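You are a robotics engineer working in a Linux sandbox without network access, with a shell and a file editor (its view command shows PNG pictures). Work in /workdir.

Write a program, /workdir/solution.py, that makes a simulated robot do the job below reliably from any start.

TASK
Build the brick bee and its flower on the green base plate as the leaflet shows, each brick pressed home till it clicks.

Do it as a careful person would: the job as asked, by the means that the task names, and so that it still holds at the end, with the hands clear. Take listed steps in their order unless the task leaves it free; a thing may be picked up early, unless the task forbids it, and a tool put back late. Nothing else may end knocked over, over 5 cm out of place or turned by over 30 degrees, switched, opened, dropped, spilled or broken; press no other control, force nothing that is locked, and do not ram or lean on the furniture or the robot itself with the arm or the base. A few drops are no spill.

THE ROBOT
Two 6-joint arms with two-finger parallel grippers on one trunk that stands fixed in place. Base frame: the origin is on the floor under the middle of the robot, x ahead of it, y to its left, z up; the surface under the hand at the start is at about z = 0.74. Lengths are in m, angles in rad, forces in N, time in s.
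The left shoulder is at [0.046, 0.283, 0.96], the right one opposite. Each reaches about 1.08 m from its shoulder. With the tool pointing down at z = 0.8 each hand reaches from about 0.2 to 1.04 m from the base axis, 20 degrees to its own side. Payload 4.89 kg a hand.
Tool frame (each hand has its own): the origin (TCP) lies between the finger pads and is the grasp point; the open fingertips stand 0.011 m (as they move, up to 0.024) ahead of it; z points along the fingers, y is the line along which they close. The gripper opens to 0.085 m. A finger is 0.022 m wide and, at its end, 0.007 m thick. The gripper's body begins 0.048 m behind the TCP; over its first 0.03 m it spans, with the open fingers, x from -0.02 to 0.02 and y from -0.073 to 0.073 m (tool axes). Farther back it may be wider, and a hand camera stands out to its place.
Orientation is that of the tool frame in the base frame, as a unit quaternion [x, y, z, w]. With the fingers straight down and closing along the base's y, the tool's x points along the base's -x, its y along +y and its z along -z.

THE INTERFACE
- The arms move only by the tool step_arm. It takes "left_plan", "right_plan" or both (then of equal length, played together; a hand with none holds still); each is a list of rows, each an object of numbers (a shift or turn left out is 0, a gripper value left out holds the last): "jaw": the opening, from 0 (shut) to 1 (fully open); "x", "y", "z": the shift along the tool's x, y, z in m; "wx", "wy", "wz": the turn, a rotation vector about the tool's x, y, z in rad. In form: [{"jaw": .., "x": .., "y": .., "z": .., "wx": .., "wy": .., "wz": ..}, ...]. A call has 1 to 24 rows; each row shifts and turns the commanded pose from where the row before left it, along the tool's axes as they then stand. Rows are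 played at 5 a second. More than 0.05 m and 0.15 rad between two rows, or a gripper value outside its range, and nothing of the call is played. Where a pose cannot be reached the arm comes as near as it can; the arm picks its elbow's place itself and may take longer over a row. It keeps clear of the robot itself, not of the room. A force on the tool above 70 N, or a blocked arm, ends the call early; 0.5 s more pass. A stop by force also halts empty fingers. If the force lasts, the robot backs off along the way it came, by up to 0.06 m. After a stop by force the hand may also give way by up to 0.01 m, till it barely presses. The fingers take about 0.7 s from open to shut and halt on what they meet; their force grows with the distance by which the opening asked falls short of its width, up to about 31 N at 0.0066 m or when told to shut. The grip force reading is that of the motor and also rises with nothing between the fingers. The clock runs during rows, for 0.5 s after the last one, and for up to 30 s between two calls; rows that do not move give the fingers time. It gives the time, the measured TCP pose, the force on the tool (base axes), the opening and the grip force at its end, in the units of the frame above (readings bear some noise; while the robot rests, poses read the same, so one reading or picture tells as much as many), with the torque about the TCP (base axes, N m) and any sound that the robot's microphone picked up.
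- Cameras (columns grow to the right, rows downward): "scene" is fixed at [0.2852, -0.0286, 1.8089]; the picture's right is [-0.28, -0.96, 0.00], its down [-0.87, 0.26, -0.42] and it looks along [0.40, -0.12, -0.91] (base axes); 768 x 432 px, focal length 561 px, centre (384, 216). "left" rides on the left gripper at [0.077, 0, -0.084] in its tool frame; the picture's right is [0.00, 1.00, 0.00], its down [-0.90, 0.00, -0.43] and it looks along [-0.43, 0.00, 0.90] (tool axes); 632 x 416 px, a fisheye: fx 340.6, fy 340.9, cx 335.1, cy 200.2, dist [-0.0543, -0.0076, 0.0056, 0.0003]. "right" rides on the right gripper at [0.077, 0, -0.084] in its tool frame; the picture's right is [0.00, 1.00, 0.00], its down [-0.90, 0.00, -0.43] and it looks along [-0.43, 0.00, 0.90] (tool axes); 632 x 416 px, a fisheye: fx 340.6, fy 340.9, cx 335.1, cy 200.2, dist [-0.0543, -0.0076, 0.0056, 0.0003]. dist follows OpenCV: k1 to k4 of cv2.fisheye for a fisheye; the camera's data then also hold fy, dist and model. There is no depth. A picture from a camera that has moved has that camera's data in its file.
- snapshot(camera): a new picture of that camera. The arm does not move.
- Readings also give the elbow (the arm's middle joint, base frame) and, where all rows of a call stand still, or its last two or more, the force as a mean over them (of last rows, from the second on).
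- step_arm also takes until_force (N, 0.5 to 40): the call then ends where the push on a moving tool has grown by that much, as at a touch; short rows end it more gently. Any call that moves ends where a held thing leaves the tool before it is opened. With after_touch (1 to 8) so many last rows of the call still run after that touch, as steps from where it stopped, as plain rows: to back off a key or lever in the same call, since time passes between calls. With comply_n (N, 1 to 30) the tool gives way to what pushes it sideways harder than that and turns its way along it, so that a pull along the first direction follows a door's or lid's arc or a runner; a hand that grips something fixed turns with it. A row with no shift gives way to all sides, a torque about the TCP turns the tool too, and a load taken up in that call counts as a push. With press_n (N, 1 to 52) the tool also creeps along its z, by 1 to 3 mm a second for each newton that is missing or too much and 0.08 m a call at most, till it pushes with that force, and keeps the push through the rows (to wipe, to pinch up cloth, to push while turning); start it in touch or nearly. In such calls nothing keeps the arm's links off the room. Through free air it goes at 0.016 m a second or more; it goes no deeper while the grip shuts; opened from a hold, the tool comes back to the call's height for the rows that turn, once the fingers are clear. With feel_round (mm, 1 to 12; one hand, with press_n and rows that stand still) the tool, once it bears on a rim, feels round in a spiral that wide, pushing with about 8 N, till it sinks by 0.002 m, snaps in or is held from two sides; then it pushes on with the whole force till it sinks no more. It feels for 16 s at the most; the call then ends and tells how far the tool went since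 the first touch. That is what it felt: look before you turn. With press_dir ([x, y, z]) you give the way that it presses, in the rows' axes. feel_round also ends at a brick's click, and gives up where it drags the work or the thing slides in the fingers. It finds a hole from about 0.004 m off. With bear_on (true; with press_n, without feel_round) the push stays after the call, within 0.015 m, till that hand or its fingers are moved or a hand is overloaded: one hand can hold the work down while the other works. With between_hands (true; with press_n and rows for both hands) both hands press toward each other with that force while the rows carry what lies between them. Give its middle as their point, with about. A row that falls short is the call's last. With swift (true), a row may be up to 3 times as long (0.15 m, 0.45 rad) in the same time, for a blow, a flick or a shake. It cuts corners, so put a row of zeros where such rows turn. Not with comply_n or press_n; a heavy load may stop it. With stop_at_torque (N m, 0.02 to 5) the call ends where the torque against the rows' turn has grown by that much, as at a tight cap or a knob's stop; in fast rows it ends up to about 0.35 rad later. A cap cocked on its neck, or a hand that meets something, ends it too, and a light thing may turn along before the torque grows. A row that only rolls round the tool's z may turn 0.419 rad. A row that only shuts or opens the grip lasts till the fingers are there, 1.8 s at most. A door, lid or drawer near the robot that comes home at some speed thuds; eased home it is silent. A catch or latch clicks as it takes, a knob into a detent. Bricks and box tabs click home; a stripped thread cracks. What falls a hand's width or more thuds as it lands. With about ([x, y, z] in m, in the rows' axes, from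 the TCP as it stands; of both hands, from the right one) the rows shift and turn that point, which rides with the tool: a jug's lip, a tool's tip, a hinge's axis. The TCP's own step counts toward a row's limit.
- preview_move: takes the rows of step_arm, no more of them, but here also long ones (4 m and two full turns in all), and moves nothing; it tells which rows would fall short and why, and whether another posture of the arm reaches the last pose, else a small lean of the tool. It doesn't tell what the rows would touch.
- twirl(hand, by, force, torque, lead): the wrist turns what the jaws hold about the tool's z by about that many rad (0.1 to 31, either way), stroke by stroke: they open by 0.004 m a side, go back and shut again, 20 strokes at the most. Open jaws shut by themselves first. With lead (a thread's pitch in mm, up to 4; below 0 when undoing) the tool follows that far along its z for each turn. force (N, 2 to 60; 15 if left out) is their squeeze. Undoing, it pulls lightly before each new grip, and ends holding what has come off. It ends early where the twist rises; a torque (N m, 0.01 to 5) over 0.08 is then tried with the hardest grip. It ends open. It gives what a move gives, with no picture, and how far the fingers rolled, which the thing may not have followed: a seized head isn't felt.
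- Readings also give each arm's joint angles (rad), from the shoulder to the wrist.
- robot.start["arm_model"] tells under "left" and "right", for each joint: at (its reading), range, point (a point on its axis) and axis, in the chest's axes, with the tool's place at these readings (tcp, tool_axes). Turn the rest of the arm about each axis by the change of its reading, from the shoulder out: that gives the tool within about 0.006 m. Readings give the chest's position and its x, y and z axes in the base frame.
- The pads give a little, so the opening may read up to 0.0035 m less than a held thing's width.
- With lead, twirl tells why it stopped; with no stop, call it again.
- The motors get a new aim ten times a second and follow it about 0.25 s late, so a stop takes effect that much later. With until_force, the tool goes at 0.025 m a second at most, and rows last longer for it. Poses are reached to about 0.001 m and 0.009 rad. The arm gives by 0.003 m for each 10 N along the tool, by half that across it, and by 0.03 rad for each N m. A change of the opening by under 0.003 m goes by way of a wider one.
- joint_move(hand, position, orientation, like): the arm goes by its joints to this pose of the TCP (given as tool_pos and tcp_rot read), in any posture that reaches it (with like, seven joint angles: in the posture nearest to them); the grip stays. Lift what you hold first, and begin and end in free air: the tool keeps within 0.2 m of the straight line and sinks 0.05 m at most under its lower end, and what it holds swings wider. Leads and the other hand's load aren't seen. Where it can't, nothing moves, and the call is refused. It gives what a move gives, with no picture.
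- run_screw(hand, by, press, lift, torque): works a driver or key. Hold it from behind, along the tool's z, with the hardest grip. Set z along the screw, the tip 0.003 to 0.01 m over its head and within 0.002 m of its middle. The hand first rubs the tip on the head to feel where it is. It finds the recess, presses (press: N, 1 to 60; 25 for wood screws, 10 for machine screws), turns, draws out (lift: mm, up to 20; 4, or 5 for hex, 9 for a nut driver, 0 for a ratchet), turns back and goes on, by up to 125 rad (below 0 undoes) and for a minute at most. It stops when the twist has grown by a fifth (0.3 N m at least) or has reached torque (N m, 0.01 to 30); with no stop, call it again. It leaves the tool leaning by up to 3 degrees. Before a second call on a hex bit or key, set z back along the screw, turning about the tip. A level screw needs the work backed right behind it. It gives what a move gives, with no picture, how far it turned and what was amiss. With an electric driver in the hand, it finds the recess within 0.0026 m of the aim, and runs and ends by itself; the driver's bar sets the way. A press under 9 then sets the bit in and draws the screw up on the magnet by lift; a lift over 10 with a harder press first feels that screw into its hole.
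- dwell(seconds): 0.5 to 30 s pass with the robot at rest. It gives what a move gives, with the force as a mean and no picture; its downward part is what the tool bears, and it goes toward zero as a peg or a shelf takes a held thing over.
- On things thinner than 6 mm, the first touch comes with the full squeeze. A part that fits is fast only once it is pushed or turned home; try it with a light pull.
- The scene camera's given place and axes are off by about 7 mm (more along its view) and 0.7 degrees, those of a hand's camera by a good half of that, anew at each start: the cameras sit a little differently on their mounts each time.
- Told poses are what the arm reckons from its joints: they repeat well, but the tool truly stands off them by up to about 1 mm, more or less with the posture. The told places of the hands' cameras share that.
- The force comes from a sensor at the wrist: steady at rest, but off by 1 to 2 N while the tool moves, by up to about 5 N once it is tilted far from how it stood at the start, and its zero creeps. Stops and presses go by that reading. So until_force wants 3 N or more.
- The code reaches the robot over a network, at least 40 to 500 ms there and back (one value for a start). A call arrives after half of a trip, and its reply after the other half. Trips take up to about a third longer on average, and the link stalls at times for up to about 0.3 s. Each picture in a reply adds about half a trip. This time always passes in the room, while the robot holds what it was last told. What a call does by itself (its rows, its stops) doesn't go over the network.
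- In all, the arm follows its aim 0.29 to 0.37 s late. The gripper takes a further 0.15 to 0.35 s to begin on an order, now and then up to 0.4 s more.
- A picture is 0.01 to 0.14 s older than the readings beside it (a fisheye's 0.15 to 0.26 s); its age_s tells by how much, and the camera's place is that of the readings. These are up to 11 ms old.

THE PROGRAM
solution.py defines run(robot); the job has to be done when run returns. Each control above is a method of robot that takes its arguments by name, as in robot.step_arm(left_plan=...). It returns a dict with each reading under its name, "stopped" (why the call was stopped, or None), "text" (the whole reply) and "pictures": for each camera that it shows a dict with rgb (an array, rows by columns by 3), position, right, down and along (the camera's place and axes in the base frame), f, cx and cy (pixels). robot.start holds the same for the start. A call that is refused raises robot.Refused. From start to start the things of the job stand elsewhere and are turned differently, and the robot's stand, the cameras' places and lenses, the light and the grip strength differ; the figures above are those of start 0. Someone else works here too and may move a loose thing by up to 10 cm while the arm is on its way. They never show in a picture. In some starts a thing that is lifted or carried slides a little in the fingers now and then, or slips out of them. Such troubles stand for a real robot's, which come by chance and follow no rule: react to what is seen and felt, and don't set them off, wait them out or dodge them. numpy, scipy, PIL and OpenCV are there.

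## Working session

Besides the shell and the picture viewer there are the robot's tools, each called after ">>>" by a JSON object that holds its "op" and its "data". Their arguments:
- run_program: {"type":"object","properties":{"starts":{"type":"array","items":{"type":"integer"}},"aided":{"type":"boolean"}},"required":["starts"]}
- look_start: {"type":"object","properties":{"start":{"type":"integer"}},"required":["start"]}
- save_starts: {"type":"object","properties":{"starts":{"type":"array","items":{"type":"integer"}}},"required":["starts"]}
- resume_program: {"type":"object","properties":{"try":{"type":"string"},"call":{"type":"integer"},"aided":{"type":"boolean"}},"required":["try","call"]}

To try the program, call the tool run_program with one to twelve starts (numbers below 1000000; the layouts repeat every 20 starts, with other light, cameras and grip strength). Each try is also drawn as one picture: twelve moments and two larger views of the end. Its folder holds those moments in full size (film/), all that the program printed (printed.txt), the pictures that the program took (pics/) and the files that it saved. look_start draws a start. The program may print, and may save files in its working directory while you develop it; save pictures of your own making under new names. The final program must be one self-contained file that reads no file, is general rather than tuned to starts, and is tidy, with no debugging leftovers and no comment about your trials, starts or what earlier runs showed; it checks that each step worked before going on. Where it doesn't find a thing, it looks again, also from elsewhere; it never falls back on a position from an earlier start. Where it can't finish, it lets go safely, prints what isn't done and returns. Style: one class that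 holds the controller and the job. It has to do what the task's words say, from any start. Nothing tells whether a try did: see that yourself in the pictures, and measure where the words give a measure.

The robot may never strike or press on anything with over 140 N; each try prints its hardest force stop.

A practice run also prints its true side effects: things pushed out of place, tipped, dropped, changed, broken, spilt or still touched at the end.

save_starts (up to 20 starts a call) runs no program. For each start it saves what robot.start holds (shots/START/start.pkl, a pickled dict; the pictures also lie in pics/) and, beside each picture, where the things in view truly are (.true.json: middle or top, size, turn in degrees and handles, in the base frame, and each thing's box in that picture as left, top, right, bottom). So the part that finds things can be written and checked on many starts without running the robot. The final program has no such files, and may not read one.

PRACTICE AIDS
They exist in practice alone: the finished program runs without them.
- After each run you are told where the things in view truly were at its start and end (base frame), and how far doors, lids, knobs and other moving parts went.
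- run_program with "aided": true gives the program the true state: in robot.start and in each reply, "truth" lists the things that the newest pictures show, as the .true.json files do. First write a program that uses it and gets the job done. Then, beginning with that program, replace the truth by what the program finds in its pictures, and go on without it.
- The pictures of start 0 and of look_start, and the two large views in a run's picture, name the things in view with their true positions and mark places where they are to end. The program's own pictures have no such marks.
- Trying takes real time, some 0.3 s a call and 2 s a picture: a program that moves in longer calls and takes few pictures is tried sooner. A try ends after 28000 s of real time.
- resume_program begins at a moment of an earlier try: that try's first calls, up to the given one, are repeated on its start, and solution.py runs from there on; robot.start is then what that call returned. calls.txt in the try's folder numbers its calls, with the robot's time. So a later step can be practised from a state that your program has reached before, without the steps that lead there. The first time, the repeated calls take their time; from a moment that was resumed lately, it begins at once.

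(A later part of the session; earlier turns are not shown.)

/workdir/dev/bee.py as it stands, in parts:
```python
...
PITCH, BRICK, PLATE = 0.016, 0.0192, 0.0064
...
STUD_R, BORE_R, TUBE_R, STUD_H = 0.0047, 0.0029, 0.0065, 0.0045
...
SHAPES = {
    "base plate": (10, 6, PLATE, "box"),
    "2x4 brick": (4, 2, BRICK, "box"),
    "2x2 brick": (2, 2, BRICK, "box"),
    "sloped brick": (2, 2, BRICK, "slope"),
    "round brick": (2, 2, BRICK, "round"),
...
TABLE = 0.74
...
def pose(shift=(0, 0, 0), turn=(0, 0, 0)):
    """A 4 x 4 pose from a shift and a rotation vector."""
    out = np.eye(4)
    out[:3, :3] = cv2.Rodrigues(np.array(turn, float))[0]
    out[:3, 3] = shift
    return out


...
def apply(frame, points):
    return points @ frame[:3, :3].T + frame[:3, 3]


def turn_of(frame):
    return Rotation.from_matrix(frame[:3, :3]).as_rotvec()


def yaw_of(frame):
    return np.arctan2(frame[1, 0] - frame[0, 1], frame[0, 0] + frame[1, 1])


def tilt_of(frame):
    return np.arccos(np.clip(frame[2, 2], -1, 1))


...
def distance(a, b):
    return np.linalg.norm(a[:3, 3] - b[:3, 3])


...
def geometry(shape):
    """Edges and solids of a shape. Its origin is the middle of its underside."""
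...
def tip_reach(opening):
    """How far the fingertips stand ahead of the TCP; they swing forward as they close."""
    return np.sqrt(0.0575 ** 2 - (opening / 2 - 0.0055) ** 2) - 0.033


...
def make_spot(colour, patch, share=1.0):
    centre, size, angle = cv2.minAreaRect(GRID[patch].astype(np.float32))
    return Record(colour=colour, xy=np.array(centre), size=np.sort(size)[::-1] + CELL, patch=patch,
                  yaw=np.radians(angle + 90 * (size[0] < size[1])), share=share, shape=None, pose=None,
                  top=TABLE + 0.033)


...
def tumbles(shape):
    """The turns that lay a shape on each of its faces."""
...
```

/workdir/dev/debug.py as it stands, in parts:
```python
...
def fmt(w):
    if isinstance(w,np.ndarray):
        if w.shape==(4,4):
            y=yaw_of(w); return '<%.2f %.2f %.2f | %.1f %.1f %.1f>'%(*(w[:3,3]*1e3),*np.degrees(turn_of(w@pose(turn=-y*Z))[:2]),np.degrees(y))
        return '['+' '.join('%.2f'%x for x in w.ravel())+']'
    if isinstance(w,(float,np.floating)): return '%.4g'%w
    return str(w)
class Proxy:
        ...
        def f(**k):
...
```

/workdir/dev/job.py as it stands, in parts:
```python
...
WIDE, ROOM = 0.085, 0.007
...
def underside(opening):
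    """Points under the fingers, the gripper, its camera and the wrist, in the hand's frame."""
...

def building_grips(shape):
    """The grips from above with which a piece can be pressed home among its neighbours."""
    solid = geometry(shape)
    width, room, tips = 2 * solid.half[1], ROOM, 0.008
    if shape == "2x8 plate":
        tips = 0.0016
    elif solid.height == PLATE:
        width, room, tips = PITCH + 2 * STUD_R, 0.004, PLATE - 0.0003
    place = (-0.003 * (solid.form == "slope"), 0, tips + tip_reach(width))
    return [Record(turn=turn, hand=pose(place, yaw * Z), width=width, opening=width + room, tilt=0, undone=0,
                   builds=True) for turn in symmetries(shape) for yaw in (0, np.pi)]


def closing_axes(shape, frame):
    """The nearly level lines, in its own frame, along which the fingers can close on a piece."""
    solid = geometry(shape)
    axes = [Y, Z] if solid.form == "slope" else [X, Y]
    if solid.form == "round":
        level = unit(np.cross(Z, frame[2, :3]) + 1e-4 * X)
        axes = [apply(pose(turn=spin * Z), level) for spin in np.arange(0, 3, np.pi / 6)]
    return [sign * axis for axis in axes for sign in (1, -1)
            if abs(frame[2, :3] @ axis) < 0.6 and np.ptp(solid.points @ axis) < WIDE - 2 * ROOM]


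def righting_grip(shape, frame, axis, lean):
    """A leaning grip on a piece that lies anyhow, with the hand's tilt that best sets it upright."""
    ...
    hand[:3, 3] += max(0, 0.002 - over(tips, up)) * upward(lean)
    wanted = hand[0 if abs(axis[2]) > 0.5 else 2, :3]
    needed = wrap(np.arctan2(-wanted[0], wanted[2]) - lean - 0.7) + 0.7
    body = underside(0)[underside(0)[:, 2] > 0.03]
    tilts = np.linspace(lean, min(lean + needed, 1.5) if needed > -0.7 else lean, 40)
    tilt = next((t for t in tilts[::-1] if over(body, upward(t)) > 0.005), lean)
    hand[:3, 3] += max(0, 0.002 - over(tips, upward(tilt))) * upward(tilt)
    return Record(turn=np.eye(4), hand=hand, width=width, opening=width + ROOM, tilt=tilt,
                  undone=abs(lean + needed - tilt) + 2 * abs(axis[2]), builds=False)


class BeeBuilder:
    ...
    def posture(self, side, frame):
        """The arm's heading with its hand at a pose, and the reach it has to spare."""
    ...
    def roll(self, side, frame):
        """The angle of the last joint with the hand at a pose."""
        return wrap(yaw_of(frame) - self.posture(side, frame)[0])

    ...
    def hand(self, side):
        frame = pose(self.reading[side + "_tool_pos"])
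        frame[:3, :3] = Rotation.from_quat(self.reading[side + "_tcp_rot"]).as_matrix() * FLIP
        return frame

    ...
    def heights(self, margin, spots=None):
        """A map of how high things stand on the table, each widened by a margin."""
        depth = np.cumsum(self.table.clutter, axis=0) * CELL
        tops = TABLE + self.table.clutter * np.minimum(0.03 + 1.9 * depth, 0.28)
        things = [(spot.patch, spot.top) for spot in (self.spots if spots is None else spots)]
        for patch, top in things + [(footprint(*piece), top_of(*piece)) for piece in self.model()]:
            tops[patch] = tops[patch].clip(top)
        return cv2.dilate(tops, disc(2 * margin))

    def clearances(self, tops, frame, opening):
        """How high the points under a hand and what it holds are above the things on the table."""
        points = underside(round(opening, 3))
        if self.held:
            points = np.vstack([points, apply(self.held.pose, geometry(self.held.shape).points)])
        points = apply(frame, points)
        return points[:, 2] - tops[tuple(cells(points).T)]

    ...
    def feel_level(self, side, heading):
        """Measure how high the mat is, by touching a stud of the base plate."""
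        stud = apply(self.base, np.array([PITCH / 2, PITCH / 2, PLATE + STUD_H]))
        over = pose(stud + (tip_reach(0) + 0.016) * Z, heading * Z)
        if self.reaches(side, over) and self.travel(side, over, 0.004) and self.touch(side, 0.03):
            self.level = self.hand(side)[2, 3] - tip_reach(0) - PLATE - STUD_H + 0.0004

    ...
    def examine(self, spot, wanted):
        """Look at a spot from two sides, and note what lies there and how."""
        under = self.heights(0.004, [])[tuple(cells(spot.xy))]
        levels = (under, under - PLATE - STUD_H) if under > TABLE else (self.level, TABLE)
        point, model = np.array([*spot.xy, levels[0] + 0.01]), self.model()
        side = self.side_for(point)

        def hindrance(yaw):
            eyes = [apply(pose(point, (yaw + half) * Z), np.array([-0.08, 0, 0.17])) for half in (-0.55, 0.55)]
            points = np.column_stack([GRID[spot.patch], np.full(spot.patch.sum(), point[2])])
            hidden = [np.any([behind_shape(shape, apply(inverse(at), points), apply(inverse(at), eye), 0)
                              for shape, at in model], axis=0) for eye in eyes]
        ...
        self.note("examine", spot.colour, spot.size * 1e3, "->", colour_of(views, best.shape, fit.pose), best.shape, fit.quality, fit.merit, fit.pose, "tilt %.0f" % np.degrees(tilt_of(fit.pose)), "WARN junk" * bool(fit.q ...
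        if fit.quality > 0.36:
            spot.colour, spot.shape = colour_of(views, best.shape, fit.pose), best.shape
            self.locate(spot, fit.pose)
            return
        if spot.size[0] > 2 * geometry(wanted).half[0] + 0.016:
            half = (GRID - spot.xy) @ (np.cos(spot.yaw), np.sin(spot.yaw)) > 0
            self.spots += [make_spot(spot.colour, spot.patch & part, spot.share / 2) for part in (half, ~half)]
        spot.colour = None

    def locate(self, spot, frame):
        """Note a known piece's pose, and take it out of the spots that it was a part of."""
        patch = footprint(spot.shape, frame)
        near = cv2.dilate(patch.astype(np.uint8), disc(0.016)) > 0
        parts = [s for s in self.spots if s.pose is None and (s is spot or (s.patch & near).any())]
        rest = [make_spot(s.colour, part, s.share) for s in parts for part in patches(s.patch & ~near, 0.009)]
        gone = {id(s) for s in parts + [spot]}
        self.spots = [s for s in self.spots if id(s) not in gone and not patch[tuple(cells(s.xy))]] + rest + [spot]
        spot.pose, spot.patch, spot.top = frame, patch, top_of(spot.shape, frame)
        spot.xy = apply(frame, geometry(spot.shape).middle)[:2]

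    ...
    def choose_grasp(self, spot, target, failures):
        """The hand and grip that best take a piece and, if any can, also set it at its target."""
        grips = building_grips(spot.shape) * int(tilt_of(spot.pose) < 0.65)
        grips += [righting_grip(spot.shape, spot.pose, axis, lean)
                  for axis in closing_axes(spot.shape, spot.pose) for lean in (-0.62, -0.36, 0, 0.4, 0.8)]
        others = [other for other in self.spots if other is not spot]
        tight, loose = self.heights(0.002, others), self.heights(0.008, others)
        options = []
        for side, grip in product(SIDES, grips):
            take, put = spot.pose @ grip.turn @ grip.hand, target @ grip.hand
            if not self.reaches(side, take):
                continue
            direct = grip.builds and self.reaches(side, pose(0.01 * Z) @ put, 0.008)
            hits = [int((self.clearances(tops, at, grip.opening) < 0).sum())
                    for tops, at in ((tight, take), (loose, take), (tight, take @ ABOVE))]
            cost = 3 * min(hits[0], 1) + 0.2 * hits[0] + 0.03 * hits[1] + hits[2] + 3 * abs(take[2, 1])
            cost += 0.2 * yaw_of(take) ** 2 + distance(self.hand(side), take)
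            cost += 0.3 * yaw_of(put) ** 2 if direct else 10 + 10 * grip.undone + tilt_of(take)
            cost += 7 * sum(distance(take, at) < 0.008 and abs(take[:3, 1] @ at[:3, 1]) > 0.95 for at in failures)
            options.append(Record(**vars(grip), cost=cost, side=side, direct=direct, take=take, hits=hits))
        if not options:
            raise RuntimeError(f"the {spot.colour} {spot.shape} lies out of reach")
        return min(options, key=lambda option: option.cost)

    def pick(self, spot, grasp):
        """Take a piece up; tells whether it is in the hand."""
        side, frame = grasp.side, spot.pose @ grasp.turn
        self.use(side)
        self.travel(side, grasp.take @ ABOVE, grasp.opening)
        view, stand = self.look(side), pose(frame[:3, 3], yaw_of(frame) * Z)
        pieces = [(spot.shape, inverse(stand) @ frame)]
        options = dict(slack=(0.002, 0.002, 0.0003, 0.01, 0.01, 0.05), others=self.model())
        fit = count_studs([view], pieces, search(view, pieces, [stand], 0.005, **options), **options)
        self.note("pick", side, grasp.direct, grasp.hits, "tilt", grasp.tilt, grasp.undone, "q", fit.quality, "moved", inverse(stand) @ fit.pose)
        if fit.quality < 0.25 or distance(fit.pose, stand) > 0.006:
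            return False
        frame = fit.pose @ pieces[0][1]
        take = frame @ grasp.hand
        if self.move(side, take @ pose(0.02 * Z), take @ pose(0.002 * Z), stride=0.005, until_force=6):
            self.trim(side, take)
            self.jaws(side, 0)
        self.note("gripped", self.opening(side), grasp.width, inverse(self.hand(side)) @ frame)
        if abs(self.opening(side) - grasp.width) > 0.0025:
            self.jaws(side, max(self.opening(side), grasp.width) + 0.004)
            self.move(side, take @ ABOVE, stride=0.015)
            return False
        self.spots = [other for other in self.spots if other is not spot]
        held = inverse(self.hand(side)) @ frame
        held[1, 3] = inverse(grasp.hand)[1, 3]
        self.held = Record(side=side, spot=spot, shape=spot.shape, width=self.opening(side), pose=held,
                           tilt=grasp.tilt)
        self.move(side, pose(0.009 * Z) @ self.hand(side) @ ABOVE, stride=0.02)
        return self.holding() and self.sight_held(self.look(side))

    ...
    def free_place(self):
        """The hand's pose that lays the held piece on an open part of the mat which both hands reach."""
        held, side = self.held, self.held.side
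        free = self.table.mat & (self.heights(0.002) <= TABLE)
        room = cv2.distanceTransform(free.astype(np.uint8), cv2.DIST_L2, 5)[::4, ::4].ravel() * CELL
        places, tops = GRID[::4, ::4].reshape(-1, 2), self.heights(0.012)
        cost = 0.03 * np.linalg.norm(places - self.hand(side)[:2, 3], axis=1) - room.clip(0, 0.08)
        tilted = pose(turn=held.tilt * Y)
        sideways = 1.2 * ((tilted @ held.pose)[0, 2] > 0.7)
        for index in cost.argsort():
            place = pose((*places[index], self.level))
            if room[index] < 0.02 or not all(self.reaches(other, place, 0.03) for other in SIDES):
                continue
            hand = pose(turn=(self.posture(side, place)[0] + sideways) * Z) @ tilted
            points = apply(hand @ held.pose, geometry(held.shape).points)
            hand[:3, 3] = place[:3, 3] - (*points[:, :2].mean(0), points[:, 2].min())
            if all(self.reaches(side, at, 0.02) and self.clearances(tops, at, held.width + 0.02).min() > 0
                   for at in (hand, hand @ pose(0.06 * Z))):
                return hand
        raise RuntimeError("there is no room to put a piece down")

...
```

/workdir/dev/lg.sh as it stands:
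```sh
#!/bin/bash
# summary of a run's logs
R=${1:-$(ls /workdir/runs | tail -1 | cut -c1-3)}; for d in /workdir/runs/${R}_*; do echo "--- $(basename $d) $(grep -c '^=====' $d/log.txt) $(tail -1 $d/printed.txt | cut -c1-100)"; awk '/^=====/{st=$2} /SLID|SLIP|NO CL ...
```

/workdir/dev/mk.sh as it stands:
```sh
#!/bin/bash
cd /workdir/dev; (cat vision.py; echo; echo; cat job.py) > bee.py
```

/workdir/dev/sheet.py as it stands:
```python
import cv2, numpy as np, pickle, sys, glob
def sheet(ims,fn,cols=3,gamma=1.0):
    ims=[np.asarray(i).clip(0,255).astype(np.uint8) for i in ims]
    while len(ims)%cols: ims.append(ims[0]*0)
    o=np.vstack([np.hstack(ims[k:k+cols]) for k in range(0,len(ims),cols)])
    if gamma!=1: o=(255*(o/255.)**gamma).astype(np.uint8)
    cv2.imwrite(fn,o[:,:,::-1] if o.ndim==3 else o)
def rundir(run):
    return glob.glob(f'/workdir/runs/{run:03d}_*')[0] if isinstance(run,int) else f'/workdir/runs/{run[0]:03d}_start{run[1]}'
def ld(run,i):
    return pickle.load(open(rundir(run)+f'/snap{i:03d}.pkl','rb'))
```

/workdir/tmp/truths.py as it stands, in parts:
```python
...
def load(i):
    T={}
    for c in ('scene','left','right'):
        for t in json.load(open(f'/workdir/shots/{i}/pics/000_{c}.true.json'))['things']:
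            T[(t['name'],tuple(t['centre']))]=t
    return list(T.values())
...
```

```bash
            if not self.sight_both():
                return False
            self.trim(side, goal(0.002), held.pose[:3, 3])
            self.note("OFF", inverse(self.base @ at) @ self.hand(side) @ held.pose)
            if self.seat(side, [(first, [STILL] * 8), (5, WIGGLE), (second, [STILL] * 10)]):
                self.note("HOME", inverse(self.base @ at) @ self.hand(side) @ held.pose)
                self.draw_near(side)
                self.release()
                return True
            gap = (inverse(self.base @ at) @ self.hand(side) @ held.pose)[2, 3]
            held.pose = pose((np.clip(gap, 0, STUD_H) - gap) * Z) @ held.pose
            if not self.sight_both():
                return False
            frame = self.hand(side) @ held.pose
            self.note("NO CLICK", gap, inverse(self.base @ at) @ frame)
            if distance(frame, self.base @ at) < 0.0028:
                self.release()
                if self.thumb(side, held.shape, at):
                    return True
                self.locate(held.spot, frame)
                return False
            self.move(side, goal(0.003))
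        return False

    def thumb(self, side, shape, at):
        """Press a piece that sits on its studs home with the shut fingertips."""
        solid = geometry(shape)
        above = self.hand(side)
        above[:3, 3] = apply(self.base @ at, np.r_[solid.studs.mean(0), solid.height])
        self.move(side, pose((STUD_H + tip_reach(0) + 0.006) * Z) @ above, opening=0)
        return self.seat(side, [(36, [STILL] * 8), (50, [STILL] * 8)])

    def spare_reach(self, base):
        """The reach that is left at the farthest piece, with the base plate at a pose."""
        return min(max(self.posture(side, pose(0.04 * Z) @ base @ at)[1] for side in SIDES) for _, _, at in PLAN)

    def draw_near(self, side):
        """Slide the model a little, by the piece in the hand, if the hands would not reach all of it."""
        if self.spare_reach(self.base) > 0.011:
            return
        crowded = self.heights(0.012) > self.heights(0.012, [])

        def cost(way):
            base = pose(way) @ self.base
            crowding = crowded[footprint("base plate", base)].mean()
            return 10 * max(0, 0.018 - self.spare_reach(base)) + 0.3 * crowding + np.linalg.norm(way)

        way = min((length * np.array([np.cos(angle), np.sin(angle), 0]) for length in (0.01, 0.02, 0.03)
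                   for angle in np.radians(np.arange(90, 271, 15))), key=cost)
        self.note("DRAW", way * 1e3)
        self.shift(side, way, stride=0.004)
        self.base = pose(way) @ self.base

    def add(self, colour, shape, at):
        """Bring a piece to its place, first laying it where and how it can be taken if need be."""
        failures = []
        for _ in range(12):
            spot = self.find(colour, shape)
            grasp = self.choose_grasp(spot, self.base @ at, failures)
            upright = tilt_of(spot.pose) < 0.65
            picked = self.pick(spot, grasp)
            if picked and grasp.direct and self.place(at):
                self.built.append((shape, at))
                return
            relaid = self.holding() and not grasp.direct
            if self.held:
                self.set_down()
            if not picked:
                failures.append(grasp.take)
            if not (relaid and upright):
                self.note("TROUBLE")
                self.save()
                spot.shape = None
                self.resurvey()
        raise RuntimeError(f"the {colour} {shape} does not go on")

    def build(self):
        if self.base is None:
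            self.prepare()
        for colour, shape, at in PLAN[len(self.built) - 1:]:
            self.note("=====", len(self.built), colour, shape)
            self.save()
            self.add(colour, shape, at)
        print("done")
        for side in SIDES:
            self.park(side)


def run(robot):
    BeeBuilder(robot).build()
E
python3 - <<'E'
v=open('/workdir/dev/vision.py').read()
v=v.replace('''BRIGHT = ("green", "light green", "yellow", "brown", "pink")
''','''BRIGHT = ("green", "light green", "yellow", "brown", "pink")
COLOURS = (*BRIGHT[1:], "black", "white")
''')
v=v.replace('''            for colour in (*BRIGHT[1:], "black", "white")
            for patch in patches(area & (shares[colour] > agree), 0.009)]''','''            for colour in COLOURS for patch in patches(area & (shares[colour] > agree), 0.009)]''')
v=v.replace('''share=share, shape=None, pose=None)''','''share=share, shape=None, pose=None,
                  top=TABLE + 0.033)''')
open('/workdir/dev/vision.py','w').write(v)
E
./mk.sh; python3 -c "import bee"; grep -n -B3 -A8 SLIPPED ../runs/014_start2/log.txt | cut -c1-330
```

```text
244-   #174 snap 55
245-held q 0.8113 <0.25 0.37 0.28 | -0.0 -0.0 0.0> free 0.8122 <0.19 0.38 0.40 | -0.0 0.0 0.0> 
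246-   #175 t318.5 l n19 [0.6567, 0.2659, 0.8146] F [-0.4, 0.5, 0.8] o 0.0  stopped in row 1 (left hand): the held thing left the tool; the commanded pose is now the measured one 
247:SLIPPED <656.70 265.90 814.60 | 1.1 -0.1 13.0>
248-TROUBLE
249-   #176 t319.9 l n3 [0.657, 0.2655, 0.9406] F [0.0, 0.5, 0.4] o 0.0   
250-   #177 t322.2 l n8 [0.4596, 0.4195, 1.0203] F [-0.1, 0.1, -0.2] o 0.0851   
251-   #178 snap 56
252-   #179 t325.0 l n9 [0.4596, 0.1403, 1.0215] F [-0.1, 1.0, 0.3] o 0.0851   
253-   #180 snap 57
254-   #181 t327.3 l n7 [0.6399, 0.14, 1.019] F [-0.3, 0.5, 0.7] o 0.0851   
255-   #182 snap 58
```

```bash
cd /workdir/dev; python3 - <<'E'
j=open('job.py').read()
def rep(a,b):
    global j
    assert j.count(a)==1,(j.count(a),a)
    j=j.replace(a,b)
a=j.index('def building_grips'); b=j.index('def closing_axes')
j=j[:a]+'''def building_grips(shape):
    """The grips from above with which a piece can be pressed home among its neighbours."""
    solid = geometry(shape)
    body, by_studs = 2 * solid.half[1], (PITCH + 2 * STUD_R, 0.004, PLATE - 0.0003)
    holds = [(body, ROOM, 0.008), (body, ROOM, 0.0125)]
    if solid.height == PLATE:
        holds = [(body, ROOM, 0.0017)] * (shape == "2x8 plate") + [by_studs]
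    return [Record(turn=turn, hand=pose((-0.003 * (solid.form == "slope"), 0, tips + tip_reach(width)), yaw * Z),
                   width=width, opening=width + room, tilt=0, drawback=2.5 * rank, builds=True)
            for rank, (width, room, tips) in enumerate(holds) for turn in symmetries(shape) for yaw in (0, np.pi)]


'''+j[b:]
rep('''undone=abs(lean + needed - tilt) + 2 * abs(axis[2]), builds=False)''','''drawback=10 * abs(lean + needed - tilt) + 20 * abs(axis[2]) + abs(lean) + 1, builds=False)''')
rep('''            cost += 0.2 * yaw_of(take) ** 2 + distance(self.hand(side), take)
            cost += 0.3 * yaw_of(put) ** 2 if direct else 10 + 10 * grip.undone + tilt_of(take)
''','''            cost += grip.drawback + 0.2 * yaw_of(take) ** 2 + distance(self.hand(side), take)
            cost += 0.3 * yaw_of(put) ** 2 if direct else 10
''')
rep('grasp.undone','grasp.drawback')
rep('''        tops = TABLE + self.table.clutter * np.minimum(0.03 + 1.9 * depth, 0.28)
''','''        tops = TABLE + self.table.clutter * np.minimum(0.03 + 1.9 * depth, 0.28)
        tops[self.table.mat] = self.level - 0.001
''')
rep("if under > TABLE else","if under > self.level else")
rep("(self.heights(0.002) <= TABLE)","(self.heights(0.002) < self.level)")
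rep("rest = [make_spot(s.colour, part, s.share) for","rest = [make_spot(s.colour, part, s.share / 2) for")
rep('''        spot.colour = None
''','''        self.spots = [other for other in self.spots if other is not spot] + [make_spot(None, spot.patch)]
''')
open('job.py','w').write(j)
E
./mk.sh; cat > t9.py <<'E'
from bee import *
np.set_printoptions(precision=1,suppress=True,linewidth=170)
for shape in list(SHAPES)[1:]:
    for face in tumbles(shape)[1:]:
        F=pose(turn=0.3*Z)@face
        G=[(righting_grip(shape,F,a,l),l) for a in closing_axes(shape,F) for l in (-0.62,-0.36,0,0.4,0.8)]
        G.sort(key=lambda g:g[0].drawback+3*abs((F@g[0].hand)[2,1]))
        print(shape,np.degrees(turn_of(face)),len(G),[('%.0f w%.0f tilt %.0f d%.1f'%(np.degrees(l),g.width*1e3,np.degrees(g.tilt),g.drawback),apply(g.hand,-tip_reach(g.width)*Z)*1e3) for g,l in G[:1]])
E
python3 t9.py
```

```text
2x4 brick [  0. 180.   0.] 20 [('-36 w32 tilt 80 d12.9', array([ 4.1,  0. , 15.3]))]
2x4 brick [ -0. -90.  -0.] 10 [('-36 w32 tilt 54 d1.6', array([-5.7,  0. , 11. ]))]
2x4 brick [90.  0.  0.] 10 [('-36 w64 tilt 54 d1.6', array([ 0. , -5.7, 11. ]))]
2x2 brick [  0. 180.   0.] 20 [('-36 w32 tilt 73 d14.0', array([ 0. ,  4.1, 15.3]))]
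2x2 brick [ -0. -90.  -0.] 10 [('-36 w32 tilt 54 d1.6', array([-5.7,  0. , 11. ]))]
sloped brick [  0. 180.   0.] 10 [('-36 w32 tilt 73 d14.0', array([ 0.1,  0. , 15.3]))]
sloped brick [ -0. -90.  -0.] 20 [('-36 w32 tilt 54 d1.6', array([-7.5,  0. , 11. ]))]
sloped brick [90.  0.  0.] 10 [('-21 w24 tilt 69 d21.4', array([-3.6, -6.6, 11.8]))]
sloped brick [-90.  -0.  -0.] 10 [('-21 w24 tilt 69 d21.4', array([-3.6,  6.6, 11.8]))]
sloped brick [  0. 135.   0.] 10 [('-36 w32 tilt 70 d6.7', array([0.3, 0. , 8.2]))]
round brick [  0. 180.   0.] 60 [('-36 w32 tilt 73 d14.0', array([ 0. ,  4.1, 15.3]))]
round brick [ -0. -90.  -0.] 30 [('-36 w32 tilt 54 d1.6', array([-5.7,  0. , 11. ]))]
round brick [-22.5 -88.   22.5] 30 [('-36 w32 tilt 54 d1.6', array([-5. ,  2.7, 11. ]))]
round brick [-44.7 -81.7  44.7] 30 [('-36 w32 tilt 54 d1.6', array([-3.1,  4.8, 11. ]))]
1x1 round brick [  0. 180.   0.] 60 [('-36 w16 tilt 67 d15.1', array([-0. , -0.9, 16.4]))]
1x1 round brick [ -0. -90.  -0.] 30 [('-21 w16 tilt 69 d1.4', array([-2. ,  0. , 12.3]))]
2x8 plate [  0. 180.   0.] 10 [('-36 w32 tilt 86 d11.8', array([4.1, 0. , 2.5]))]
2x8 plate [ -0. -90.  -0.] 10 [('-36 w32 tilt 54 d1.6', array([-5.7,  0. , 11. ]))]
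2x8 plate [90.  0.  0.] 0 []
2x6 plate [  0. 180.   0.] 10 [('-36 w32 tilt 83 d12.4', array([4.1, 0. , 2.5]))]
2x6 plate [ -0. -90.  -0.] 10 [('-36 w32 tilt 54 d1.6', array([-5.7,  0. , 11. ]))]
2x6 plate [90.  0.  0.] 0 []
2x2 plate [  0. 180.   0.] 20 [('-36 w32 tilt 70 d14.6', array([0. , 3.7, 2.6]))]
2x2 plate [ -0. -90.  -0.] 10 [('-36 w32 tilt 54 d1.6', array([-5.7,  0. , 11. ]))]
```

```bash
cd /workdir/dev; sed -i 's/axes = \[Y, Z\] if solid.form == "slope" else \[X, Y\]/axes = [Y, Z] if solid.form == "slope" else [X, Y, Z]/' job.py; sed -i 's/(tip_reach(0) + 0.016) \* Z, heading/(tip_reach(0) + 0.02) * Z, heading/; s/self.touch(side, 0.03):/self.touch(side, 0.04):/' job.py; ./mk.sh; cat ../solution.py
```

```text
import sys; sys.path.insert(0,'/workdir/dev')
from debug import *
def run(robot):
    try: Debug(robot).build()
    except RuntimeError as e: print(e)
```

>>> {"op": "run_program", "data": {"starts": [28,30]}}

```text
start 28: the program ran to its end; ended at 868 s after 468 calls; force stops 0; side effects: bee is still touched; picture: runs/015_start28/film.png
truly, at the start (base frame, m): green base plate middle [0.745, -0.144, 0.754], turned 109.0 degrees; black two-by-four brick middle [0.536, -0.423, 0.761], turned -151.0 degrees; black two-by-four brick middle [0.801, 0.066, 0.761], turned 168.0 degrees; light green round brick middle [0.592, -0.49, 0.761], turned 166.0 degrees; pink round brick middle [0.607, -0.412, 0.761], turned -168.0 degrees; black two-by-eight building plate middle [0.742, 0.265, 0.754], turned -150.0 degrees; yellow two-by-two brick middle [0.676, -0.519, 0.761], turned 28.0 degrees; black two-by-two brick middle [0.659, -0.269, 0.761], turned -68.0 degrees; yellow two-by-two brick middle [0.624, 0.048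, 0.761], turned -41.0 degrees; brown two-by-two brick middle [0.512, -0.173, 0.761], turned -81.0 degrees; yellow two-by-two sloped brick middle [0.743, -0.347, 0.761], turned -143.0 degrees; black two-by-two brick middle [0.767, 0.125, 0.761], turned -36.0 degrees; yellow two-by-two brick middle [0.615, 0.15, 0.761], turned -174.0 degrees; brown two-by-two brick middle [0.493, -0.051, 0.756], turned 82.0 degrees; white two-by-six building plate middle [0.597, -0.131, 0.754], turned 89.0 degrees; white two-by-six building plate middle [0.644, 0.401, 0.745], turned -6.0 degrees
truly, at the end (base frame, m): green base plate middle [0.741, -0.141, 0.754], turned 108.0 degrees; black two-by-four brick middle [0.727, -0.096, 0.767], turned -162.0 degrees; black two-by-four brick middle [0.746, -0.157, 0.767], turned -162.0 degrees; light green round brick middle [0.73, -0.212, 0.767], turned 108.0 degrees; pink round brick middle [0.731, -0.212, 0.786], turned 108.0 degrees; black two-by-eight building plate middle [0.737, -0.126, 0.78], turned 108.0 degrees; yellow two-by-two brick middle [0.742, -0.142, 0.812], turned -72.0 degrees; black two-by-two brick middle [0.732, -0.111, 0.812], turned -162.0 degrees; yellow two-by-two brick middle [0.741, -0.142, 0.793], turned -72.0 degrees; brown two-by-two brick middle [0.751, -0.172, 0.793], turned -162.0 degrees; yellow two-by-two sloped brick middle [0.722, -0.081, 0.812], turned 108.0 degrees; black two-by-two brick middle [0.732, -0.111, 0.793], turned -72.0 degrees; yellow two-by-two brick middle [0.722, -0.081, 0.793], turned 108.0 degrees; brown two-by-two brick middle [0.751, -0.172, 0.812], turned 18.0 degrees; white two-by-six building plate middle [0.647, -0.13, 0.79], turned 70.0 degrees; white two-by-six building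 plate middle [0.681, 0.175, 0.765], turned 9.0 degrees
there is no room to put a piece down

start 30: the program ran to its end; ended at 933 s after 514 calls; force stops 0; side effects: none; picture: runs/015_start30/film.png
truly, at the start (base frame, m): green base plate middle [0.679, -0.111, 0.754], turned -89.0 degrees; black two-by-four brick middle [0.578, -0.509, 0.761], turned 38.0 degrees; black two-by-four brick middle [0.803, 0.03, 0.761], turned -179.0 degrees; light green round brick middle [0.748, -0.373, 0.761], turned -39.0 degrees; pink round brick middle [0.501, -0.451, 0.757], turned 102.0 degrees; black two-by-eight building plate middle [0.777, 0.14, 0.754], turned 149.0 degrees; yellow two-by-two brick middle [0.477, -0.217, 0.752], turned -41.0 degrees; black two-by-two brick middle [0.819, -0.2, 0.761], turned 109.0 degrees; yellow two-by-two brick middle [0.524, 0.019, 0.761], turned -89.0 degrees; brown two-by-two brick middle [0.519, -0.299, 0.761], turned -145.0 degrees; yellow two-by-two sloped brick middle [0.611, -0.321, 0.761], turned 14.0 degrees; black two-by-two brick middle [0.581, -0.075, 0.761], turned 169.0 degrees; yellow two-by-two brick middle [0.772, 0.294, 0.761], turned 150.0 degrees; brown two-by-two brick middle [0.737, 0.026, 0.761], turned 165.0 degrees; white two-by-six building plate middle [0.723, -0.258, 0.754], turned 92.0 degrees; white two-by-six building plate middle [0.546, 0.288, 0.754], turned 165.0 degrees
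truly, at the end (base frame, m): green base plate middle [0.677, -0.1, 0.754], turned -90.0 degrees; black two-by-four brick middle [0.677, -0.116, 0.767], turned 0.0 degrees; black two-by-four brick middle [0.677, -0.052, 0.767], turned -180.0 degrees; light green round brick middle [0.645, -0.165, 0.767], turned -90.0 degrees; pink round brick middle [0.645, -0.165, 0.786], turned 90.0 degrees; black two-by-eight building plate middle [0.677, -0.084, 0.78], turned 90.0 degrees; yellow two-by-two brick middle [0.677, -0.1, 0.812], turned -180.0 degrees; black two-by-two brick middle [0.677, -0.068, 0.812], turned 0.0 degrees; yellow two-by-two brick middle [0.677, -0.036, 0.793], turned -180.0 degrees; brown two-by-two brick middle [0.677, -0.132, 0.793], turned 90.0 degrees; yellow two-by-two sloped brick middle [0.677, -0.036, 0.812], turned 90.0 degrees; black two-by-two brick middle [0.677, -0.068, 0.793], turned 90.0 degrees; yellow two-by-two brick middle [0.677, -0.1, 0.793], turned 90.0 degrees; brown two-by-two brick middle [0.677, -0.132, 0.812], turned 90.0 degrees; white two-by-six building plate middle [0.677, -0.068, 0.825], turned -180.0 degrees; white two-by-six building plate middle [0.677, -0.1, 0.825], turned -180.0 degrees
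done
```

```bash
cd /workdir/dev; ./lg.sh; awk '/^===== 14/{f=1} f' ../runs/015_start28/log.txt | cut -c1-230 | head -70
```

```text
--- 015_start28 14 there is no room to put a piece down
1: wiggle
2: held q 0.531 <-1.88 -0.18 -0.89 | -0.0 0.2 0.1> free 0.6478 <-0.48 0.02 -3.05 | 0.4 0.0 0.1> SLID
7: wiggle
8: wiggle
14: SLIPPED <667.00 -121.40 863.00 | 0.2 0.2 51.6>
14: TROUBLE
14: SLIPPED <694.60 105.10 847.60 | 0.2 -0.1 7.7>
14: TROUBLE
--- 015_start30 20 done
2: examine black [52.00 38.00] -> black 2x4 brick 0.3479 165.1 <1059.15 263.53 754.29 | 81.0 35.7 22.1> tilt 89 WARN junk
10: wiggle
16: wiggle
19: wiggle
20: wiggle
===== 14 white 2x6 plate
STATE 365 cpu 81.5
   #366 t696.6 r n12 [0.6034, -0.1363, 0.8196] F [0.3, -0.6, 1.0] o 0.0853   
   #367 snap 105
   #368 t699.8 r n10 [0.6044, -0.1269, 0.8185] F [0.2, -1.4, 0.5] o 0.0853   
   #369 snap 106
examine white [94.00 32.00] -> white 2x6 plate 0.7639 707.5 <597.58 -131.31 749.22 | 0.1 -0.3 89.0> tilt 0 
   #370 t703.9 r n10 [0.5975, -0.1318, 0.8061] F [0.2, -0.1, -0.5] o 0.0299   
   #371 snap 107
pick right True [0, 0, 0] tilt 0 0 q 0.7006 moved <-0.01 0.15 -0.06 | -0.0 -0.0 -0.0>
   #372 t707.0 r n9 [0.5965, -0.131, 0.781] F [0.1, -0.9, 0.8] o 0.0299 {'until_force': 6}  
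   #373 t708.4 r n3 [0.598, -0.1313, 0.779] F [0.2, -0.5, 0.2] o 0.0299   
   #374 t709.8 r n3 [0.5966, -0.1313, 0.7793] F [0.2, -0.5, 0.8] o 0.0299   
   #375 t711.3 r n3 [0.5978, -0.1311, 0.7792] F [0.0, -0.3, 1.2] o 0.0299   
   #376 t712.7 r n1 [0.5981, -0.131, 0.7797] F [0.2, -0.8, 2.8] o 0.0252   
gripped 0.0252 0.0254 <-0.28 0.71 -30.55 | -0.2 -0.2 -0.2>
   #377 t714.3 r n4 [0.5976, -0.1315, 0.8141] F [0.0, -0.5, -0.1] o 0.0252   
   #378 snap 108
held q 0.6555 <0.74 -0.05 -0.23 | -0.0 0.1 0.2> free 0.6569 <0.82 -0.08 -0.35 | -0.2 0.1 0.1> 
   #379 t717.1 r n13 [0.667, -0.1214, 0.863] F [-0.2, -0.4, 0.7] o 0.0  stopped in row 9 (right hand): the held thing left the tool; the commanded pose is now the measured one 
SLIPPED <667.00 -121.40 863.00 | 0.2 0.2 51.6>
TROUBLE
STATE 379 cpu 83.07
   #380 t721.1 r n16 [0.4224, -0.6015, 1.019] F [0.2, -0.6, 0.7] o 0.0   
   #381 t722.1 l n1 [0.4183, 0.6003, 1.0183] F [0.1, 0.0, -0.8] o 0.0853   
   #382 t724.4 l n7 [0.4597, 0.4197, 1.0205] F [-0.4, 0.4, -0.8] o 0.0853   
   #383 snap 109
   #384 t727.3 l n9 [0.4582, 0.1397, 1.0192] F [-0.2, 0.0, -0.3] o 0.0853   
   #385 snap 110
   #386 t729.9 l n7 [0.6409, 0.1401, 1.0183] F [-0.1, -0.1, -0.7] o 0.0853   
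   #387 snap 111
   #388 t732.2 l n6 [0.8197, 0.1399, 1.0199] F [-0.3, -0.4, -1.3] o 0.0853   
   #389 snap 112
   #390 t735.2 l n9 [0.8191, 0.42, 1.0201] F [0.1, 0.0, -0.5] o 0.0853   
   #391 snap 113
   #392 t737.5 l n6 [0.6398, 0.419, 1.02] F [0.0, 0.1, -0.7] o 0.0853   
   #393 snap 114
   #394 t740.5 l n9 [0.4199, 0.6001, 1.0195] F [0.2, 0.1, -0.7] o 0.0853   
   #395 t741.5 r n1 [0.4225, -0.6017, 1.0193] F [-0.2, -0.6, 1.3] o 0.0   
   #396 t743.7 r n7 [0.4599, -0.42, 1.0198] F [-0.2, -0.8, 1.0] o 0.0853   
   #397 snap 115
   #398 t746.7 r n9 [0.4599, -0.1401, 1.0188] F [-0.2, 0.0, 1.0] o 0.0853   
   #399 snap 116
   #400 t749.2 r n7 [0.6401, -0.1408, 1.0198] F [-0.4, -1.0, 0.8] o 0.0853   
   #401 snap 117
   #402 t751.6 r n6 [0.8198, -0.1402, 1.0193] F [-0.2, -0.4, 0.3] o 0.0853   
   #403 snap 118
   #404 t754.5 r n9 [0.8191, -0.4204, 1.0208] F [-0.2, 0.6, 0.7] o 0.0853   
   #405 snap 119
   #406 t756.8 r n6 [0.6397, -0.4193, 1.0199] F [0.3, -0.3, 0.6] o 0.0853   
   #407 snap 120
   #408 t759.8 r n9 [0.4196, -0.5989, 1.0212] F [-0.5, -0.3, 0.5] o 0.0853   
   #409 snap 121
   #410 t764.0 r n15 [0.7457, -0.1447, 0.8874] F [0.2, -0.8, 0.0] o 0.0853   
   #411 snap 122
base q 0.5998 <-0.10 -0.51 -0.51 | -0.3 0.1 0.1>
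   #412 t770.8 r n15 [0.4172, -0.599, 1.017] F [0.6, -0.2, 0.2] o 0.0853   
   #413 t774.0 l n11 [0.6476, 0.3916, 0.8186] F [0.0, -0.1, -1.0] o 0.0853   
   #414 snap 123
   #415 t777.2 l n10 [0.6481, 0.3998, 0.8204] F [-0.3, -0.5, -1.0] o 0.0853   
   #416 snap 124
examine white [96.17 35.53] -> white 2x6 plate 0.7709 739.7 <644.27 402.17 739.96 | 0.6 -0.4 173.9> tilt 1 
   #417 t780.8 l n7 [0.6442, 0.4021, 0.7957] F [-0.2, 0.1, -0.3] o 0.0292   
   #418 snap 125
pick left True [0, 0, 0] tilt 0 0 q 0.7389 moved <0.15 0.01 0.23 | -0.2 -0.1 0.0>
   #419 t783.8 l n9 [0.6435, 0.4013, 0.7726] F [-0.2, 0.4, -0.6] o 0.0292 {'until_force': 6}  
   #420 t785.3 l n3 [0.6441, 0.4019, 0.7705] F [-0.2, -0.2, -0.4] o 0.0292   
   #421 t786.7 l n1 [0.6441, 0.4019, 0.7707] F [-0.4, -0.3, -0.4] o 0.0252   
gripped 0.0252 0.0254 <-0.00 0.22 -30.50 | 0.3 0.1 -0.1>
   #422 t788.3 l n4 [0.6445, 0.4019, 0.8053] F [-0.4, 0.1, -1.2] o 0.0252   
```

View /workdir/runs/015_start28/film.png

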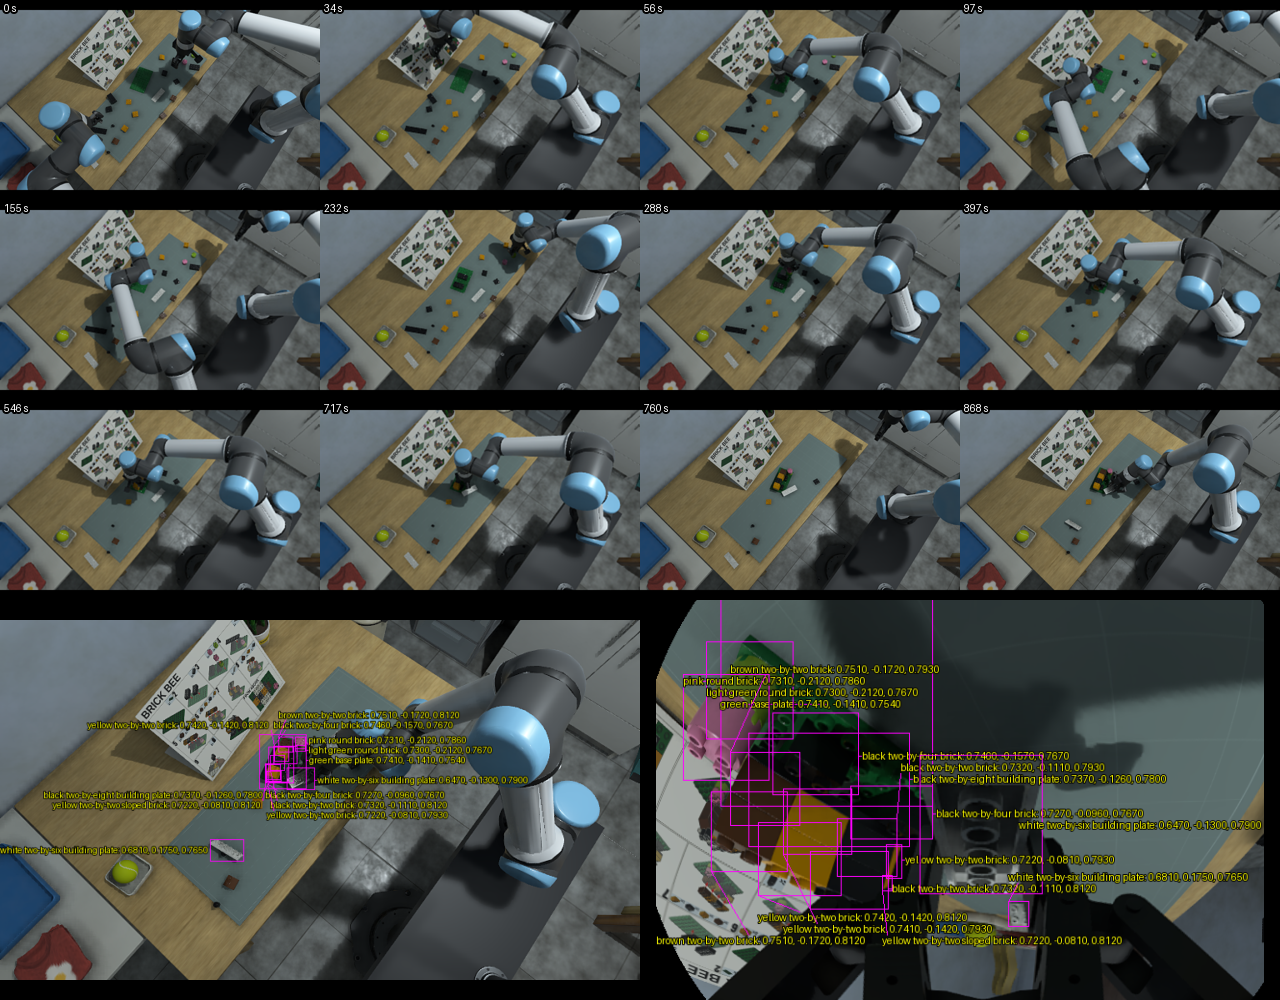

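```bash
cd /workdir/dev; awk '/^===== 14/{f=1} f' ../runs/015_start28/log.txt | cut -c1-200 | sed -n '71,76p;108,140p'; for r in 015_start30 014_start4 014_start6; do echo $r; awk '/^===== /{f=($0~/plate/)} f && /^(=====|gripped|held|HOME)/' ../runs/$r/log.txt | sed -E 's/held q [0-9.]+ <[^>]*>//' | tr '\n' ' ' | sed 's/=====/\n/g; s/ | [-0-9. ]*>/>/g'; echo; done; python3 - <<'E'
from sheet import *
for run in ((14,2),(14,4),(14,6),(15,28),(15,30)):
    F=[]
    for i in range(20,60):
        d=ld(run,i)
        if d['held']: F.append((d['hand'][0],d['read'][d['hand']+'_gripper_force']))
    print(run,F[::3])
E
```

```text
   #423 snap 126
held q 0.7336 <-0.56 0.53 -0.22 | -0.0 0.1 0.1> free 0.734 <-0.54 0.49 -0.28 | -0.3 0.1 0.1> 
   #424 t791.1 l n14 [0.6946, 0.1051, 0.8476] F [0.1, 1.2, -1.6] o 0.0  stopped in row 9 (left hand): the held thing left the tool; the commanded pose is now the measured one 
SLIPPED <694.60 105.10 847.60 | 0.2 -0.1 7.7>
TROUBLE
STATE 424 cpu 88.16
base q 0.591 <-0.26 0.45 0.04 | -0.2 0.0 0.0>
   #456 t841.2 r n6 [0.6571, -0.1175, 0.8469] F [0.1, -0.2, 0.6] o 0.0853   
   #457 snap 141
   #458 t844.4 r n10 [0.6675, -0.1158, 0.8187] F [-0.1, -0.3, 0.1] o 0.0853   
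   #459 snap 142
examine white [94.66 39.86] -> white 2x6 plate 0.9076 692.4 <655.18 -117.72 765.58 | -17.4 167.4 122.4> tilt 168 
   #460 t857.2 r n15 [0.6401, -0.139, 0.7997] F [1.6, 0.1, 0.4] o 0.0391   
   #461 snap 143
pick right False [2, 8, 0] tilt 1.446 13.3 q 0.8359 moved <-0.03 0.27 -0.16 | 0.2 0.0 -0.1>
   #462 t860.2 r n9 [0.6487, -0.1259, 0.7806] F [1.0, -0.3, 1.2] o 0.0391 {'until_force': 6}  
   #463 t861.8 r n3 [0.6501, -0.1259, 0.7787] F [1.2, 0.2, 0.8] o 0.0391   
   #464 t863.3 r n3 [0.6489, -0.1264, 0.7785] F [1.2, 0.2, 1.4] o 0.0391   
   #465 t864.7 r n3 [0.6491, -0.125, 0.7786] F [1.4, 0.0, 0.9] o 0.0391   
   #466 t866.1 r n1 [0.649, -0.1249, 0.7785] F [2.0, 0.1, 0.9] o 0.0316   
gripped 0.0316 0.0317 <-0.68 -0.54 -15.96 | -1.2 -149.7 178.8>
   #467 t867.8 r n4 [0.6403, -0.1375, 0.8086] F [2.1, -0.4, 0.4] o 0.0316   
   #468 snap 144
held q 0.7258 <0.12 0.07 0.19 | 0.1 0.1 -0.4> free 0.7522 <0.30 0.17 0.28 | 1.7 0.1 -0.4> 
015_start30

 5 black 2x8 plate gripped 0.0317 0.0317 <-0.78 -0.52 -25.24>  free 0.7892 <0.47 0.10 0.09>   free 0.6663 <-0.20 -0.36 0.01>   free 0.6684 <-0.40 -0.10 0.51>  HOME <-0.32 -0.08 -13.94> 
 14 white 2x6 plate gripped 0.0253 0.0254 <0.19 0.04 -30.48>  free 0.7184 <0.63 0.24 0.02>   free 0.7022 <0.22 -0.01 -0.08>   free 0.7187 <-0.02 0.04 -0.25>  HOME <0.56 0.14 -0.79> 
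 15 white 2x6 plate gripped 0.0255 0.0254 <0.51 0.02 -30.65>  free 0.7011 <0.02 0.18 0.54>   free 0.689 <-0.48 -0.42 0.02>   free 0.6892 <-0.11 0.19 0.16>  HOME <0.58 0.00 -1.00> 
 16 black 2x2 plate gripped 0.0253 0.0254 <-0.66 0.49 -31.31>  free 0.6245 <1.37 0.25 -0.93>   free 0.4227 <0.52 -0.05 -1.12>   free 0.4078 <0.69 -0.06 -1.68>  HOME <0.04 1.06 -2.15> 
 17 yellow 2x2 plate gripped 0.0255 0.0254 <0.31 0.46 -30.91>  free 0.5682 <1.50 0.18 -1.28>   free 0.5595 <0.35 0.08 -1.05>   free 0.5831 <0.31 0.15 0.43>  HOME <0.56 0.48 -1.44> 
014_start4

 5 black 2x8 plate gripped 0.0253 0.0254 <-0.11 0.43 -31.74>  free 0.7618 <-0.05 -0.61 -0.09>   free 0.6991 <-0.62 -0.25 0.21>   free 0.714 <0.17 -0.01 -0.14>  
 14 white 2x6 plate gripped 0 0.0254 <0.17 0.11 -34.09> gripped 0.0253 0.0254 <0.14 -0.32 -31.43>  free 0.7355 <0.25 0.11 -0.21>   free 0.7273 <-0.19 0.07 0.43>   free 0.7306 <-0.02 -0.09 -0.23>  
 15 white 2x6 plate gripped 0.0253 0.0254 <-0.69 0.09 -31.29>  free 0.6794 <0.63 -0.44 -0.07>   free 0.6626 <-0.36 0.75 0.39>   free 0.6778 <-0.18 0.08 0.35>  
 16 black 2x2 plate gripped 0.0253 0.0254 <0.53 -0.15 -31.78>  free 0.5307 <-0.79 0.35 -1.31>   free 0.5128 <0.07 0.26 -0.73>   free 0.5113 <-0.17 0.26 -0.61>  
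 17 yellow 2x2 plate gripped 0.0253 0.0254 <0.07 0.33 -31.65>  free 0.5623 <-0.87 0.10 -1.44>   free 0.5563 <-1.52 0.55 -1.40>   free 0.5857 <-0.82 -0.11 -1.45>   free 0.5464 <-0.61 0.14 -0.88>  
014_start6

 5 black 2x8 plate gripped 0.0253 0.0254 <-0.48 -0.05 -31.50>  free 0.7078 <-0.12 0.40 -0.16>   free 0.5923 <-0.23 -0.61 0.42>   free 0.6133 <0.16 -0.23 0.05>  
 14 white 2x6 plate gripped 0.0253 0.0254 <-0.41 0.16 -31.16>  free 0.7138 <-0.51 -0.39 0.03>   free 0.7667 <0.89 0.44 0.11>   free 0.7622 <-0.29 0.08 -0.14>  
 15 white 2x6 plate gripped 0.0253 0.0254 <0.33 -0.02 -31.24>  free 0.6989 <-0.30 -0.02 -0.17>   free 0.7085 <-0.64 0.32 0.19>   free 0.7185 <-0.19 -0.05 0.13>  
 16 black 2x2 plate gripped 0.0256 0.0254 <-0.12 0.07 -31.14>  free 0.5095 <-1.76 0.11 -1.34>   free 0.5405 <-0.48 -0.28 -1.83>   free 0.47 <-1.79 0.12 -3.02>  
 17 yellow 2x2 plate gripped 0.0253 0.0254 <0.34 -0.00 -31.75>  free 0.6795 <-0.97 0.00 -0.26>   free 0.5581 <-0.86 -0.65 0.03>   free 0.5307 <-0.06 0.08 -0.47>  
(14, 2) [('l', 23.0), ('l', 22.3), ('l', 23.2), ('r', 23.0), ('r', 22.6)]
(14, 4) [('r', 37.0), ('l', 37.0), ('l', 37.0), ('l', 37.1), ('r', 37.1), ('l', 36.7)]
(14, 6) [('r', 22.9), ('r', 23.2), ('r', 22.6), ('r', 22.5), ('l', 23.0)]
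(15, 28) [('l', 30.5), ('r', 29.3), ('r', 29.8), ('r', 29.9), ('l', 30.1)]
(15, 30) [('r', 24.2), ('r', 24.0), ('r', 24.0), ('r', 23.6), ('l', 23.7)]
```

```bash
cd /workdir/dev; cat > off.py <<'E'
from dv import *
from debug import *
class Off(BeeBuilder):
    def __init__(s,run,n): s.__dict__.update(pickle.load(open(rundir(run)+f'/state{n}.pkl','rb')))
    def note(s,*w): print(*map(fmt,w))
    def save(s): pass
def hm(b,m=0.002):
    t=b.heights(m); im=cv2.applyColorMap((np.sqrt((t-TABLE).clip(0)/0.28)*255).astype(np.uint8),cv2.COLORMAP_TURBO)[:,:,::-1]
    return im[::-1,::-1].copy()
E
cat > t9.py <<'E'
from off import *
b=Off((15,28),424)
d=ld((15,28),144)
b.reading=d['read']
b.held=Record(side='right',shape=d['held'][0],pose=d['held'][1],tilt=1.446,width=0.0316)
tops=b.heights(0.012)
for xy in ((0.53,0.05),(0.55,-0.3),(0.53,0.2)):
    place=pose((*xy,b.level)); hand=pose(turn=b.posture('right',place)[0]*Z)@pose(turn=1.446*Y)
    points = apply(hand @ b.held.pose, geometry(b.held.shape).points)
    hand[:3, 3] = place[:3, 3] - (*points[:, :2].mean(0), points[:, 2].min())
    c=b.clearances(tops,hand,0.05); print(fmt(hand),b.posture('right',hand),b.roll('right',hand),c.min(),underside(0.05)[c.argmin()] if c.argmin()<len(underside(0.05)) else 'piece')
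sheet([hm(b),hm(Off((15,30),[int(f.split('state')[1][:-4]) for f in sorted(glob.glob(rundir((15,30))+'/state*'))][0]))],'../tmp/a.png',2)
E
python3 t9.py
```

```text
<548.68 62.27 794.55 | -45.6 69.2 33.4> (np.float64(0.5823524772532533), np.float64(-0.08501688407183716)) 3.024833631748436e-05 -0.07050663968081616 [ 0.06 -0.02  0.14]
<572.34 -300.67 794.55 | 2.4 82.8 -1.6> (np.float64(-0.02862553975493562), np.float64(0.07946728971662609)) 3.6897012660741524e-05 -0.02373434312744982 piece
<546.39 215.20 794.55 | -56.4 60.7 42.9> (np.float64(0.7489925612160386), np.float64(-0.2002744145493045)) 2.685797373525034e-05 -0.05859117417394244 [ 0.06 -0.06  0.32]
```

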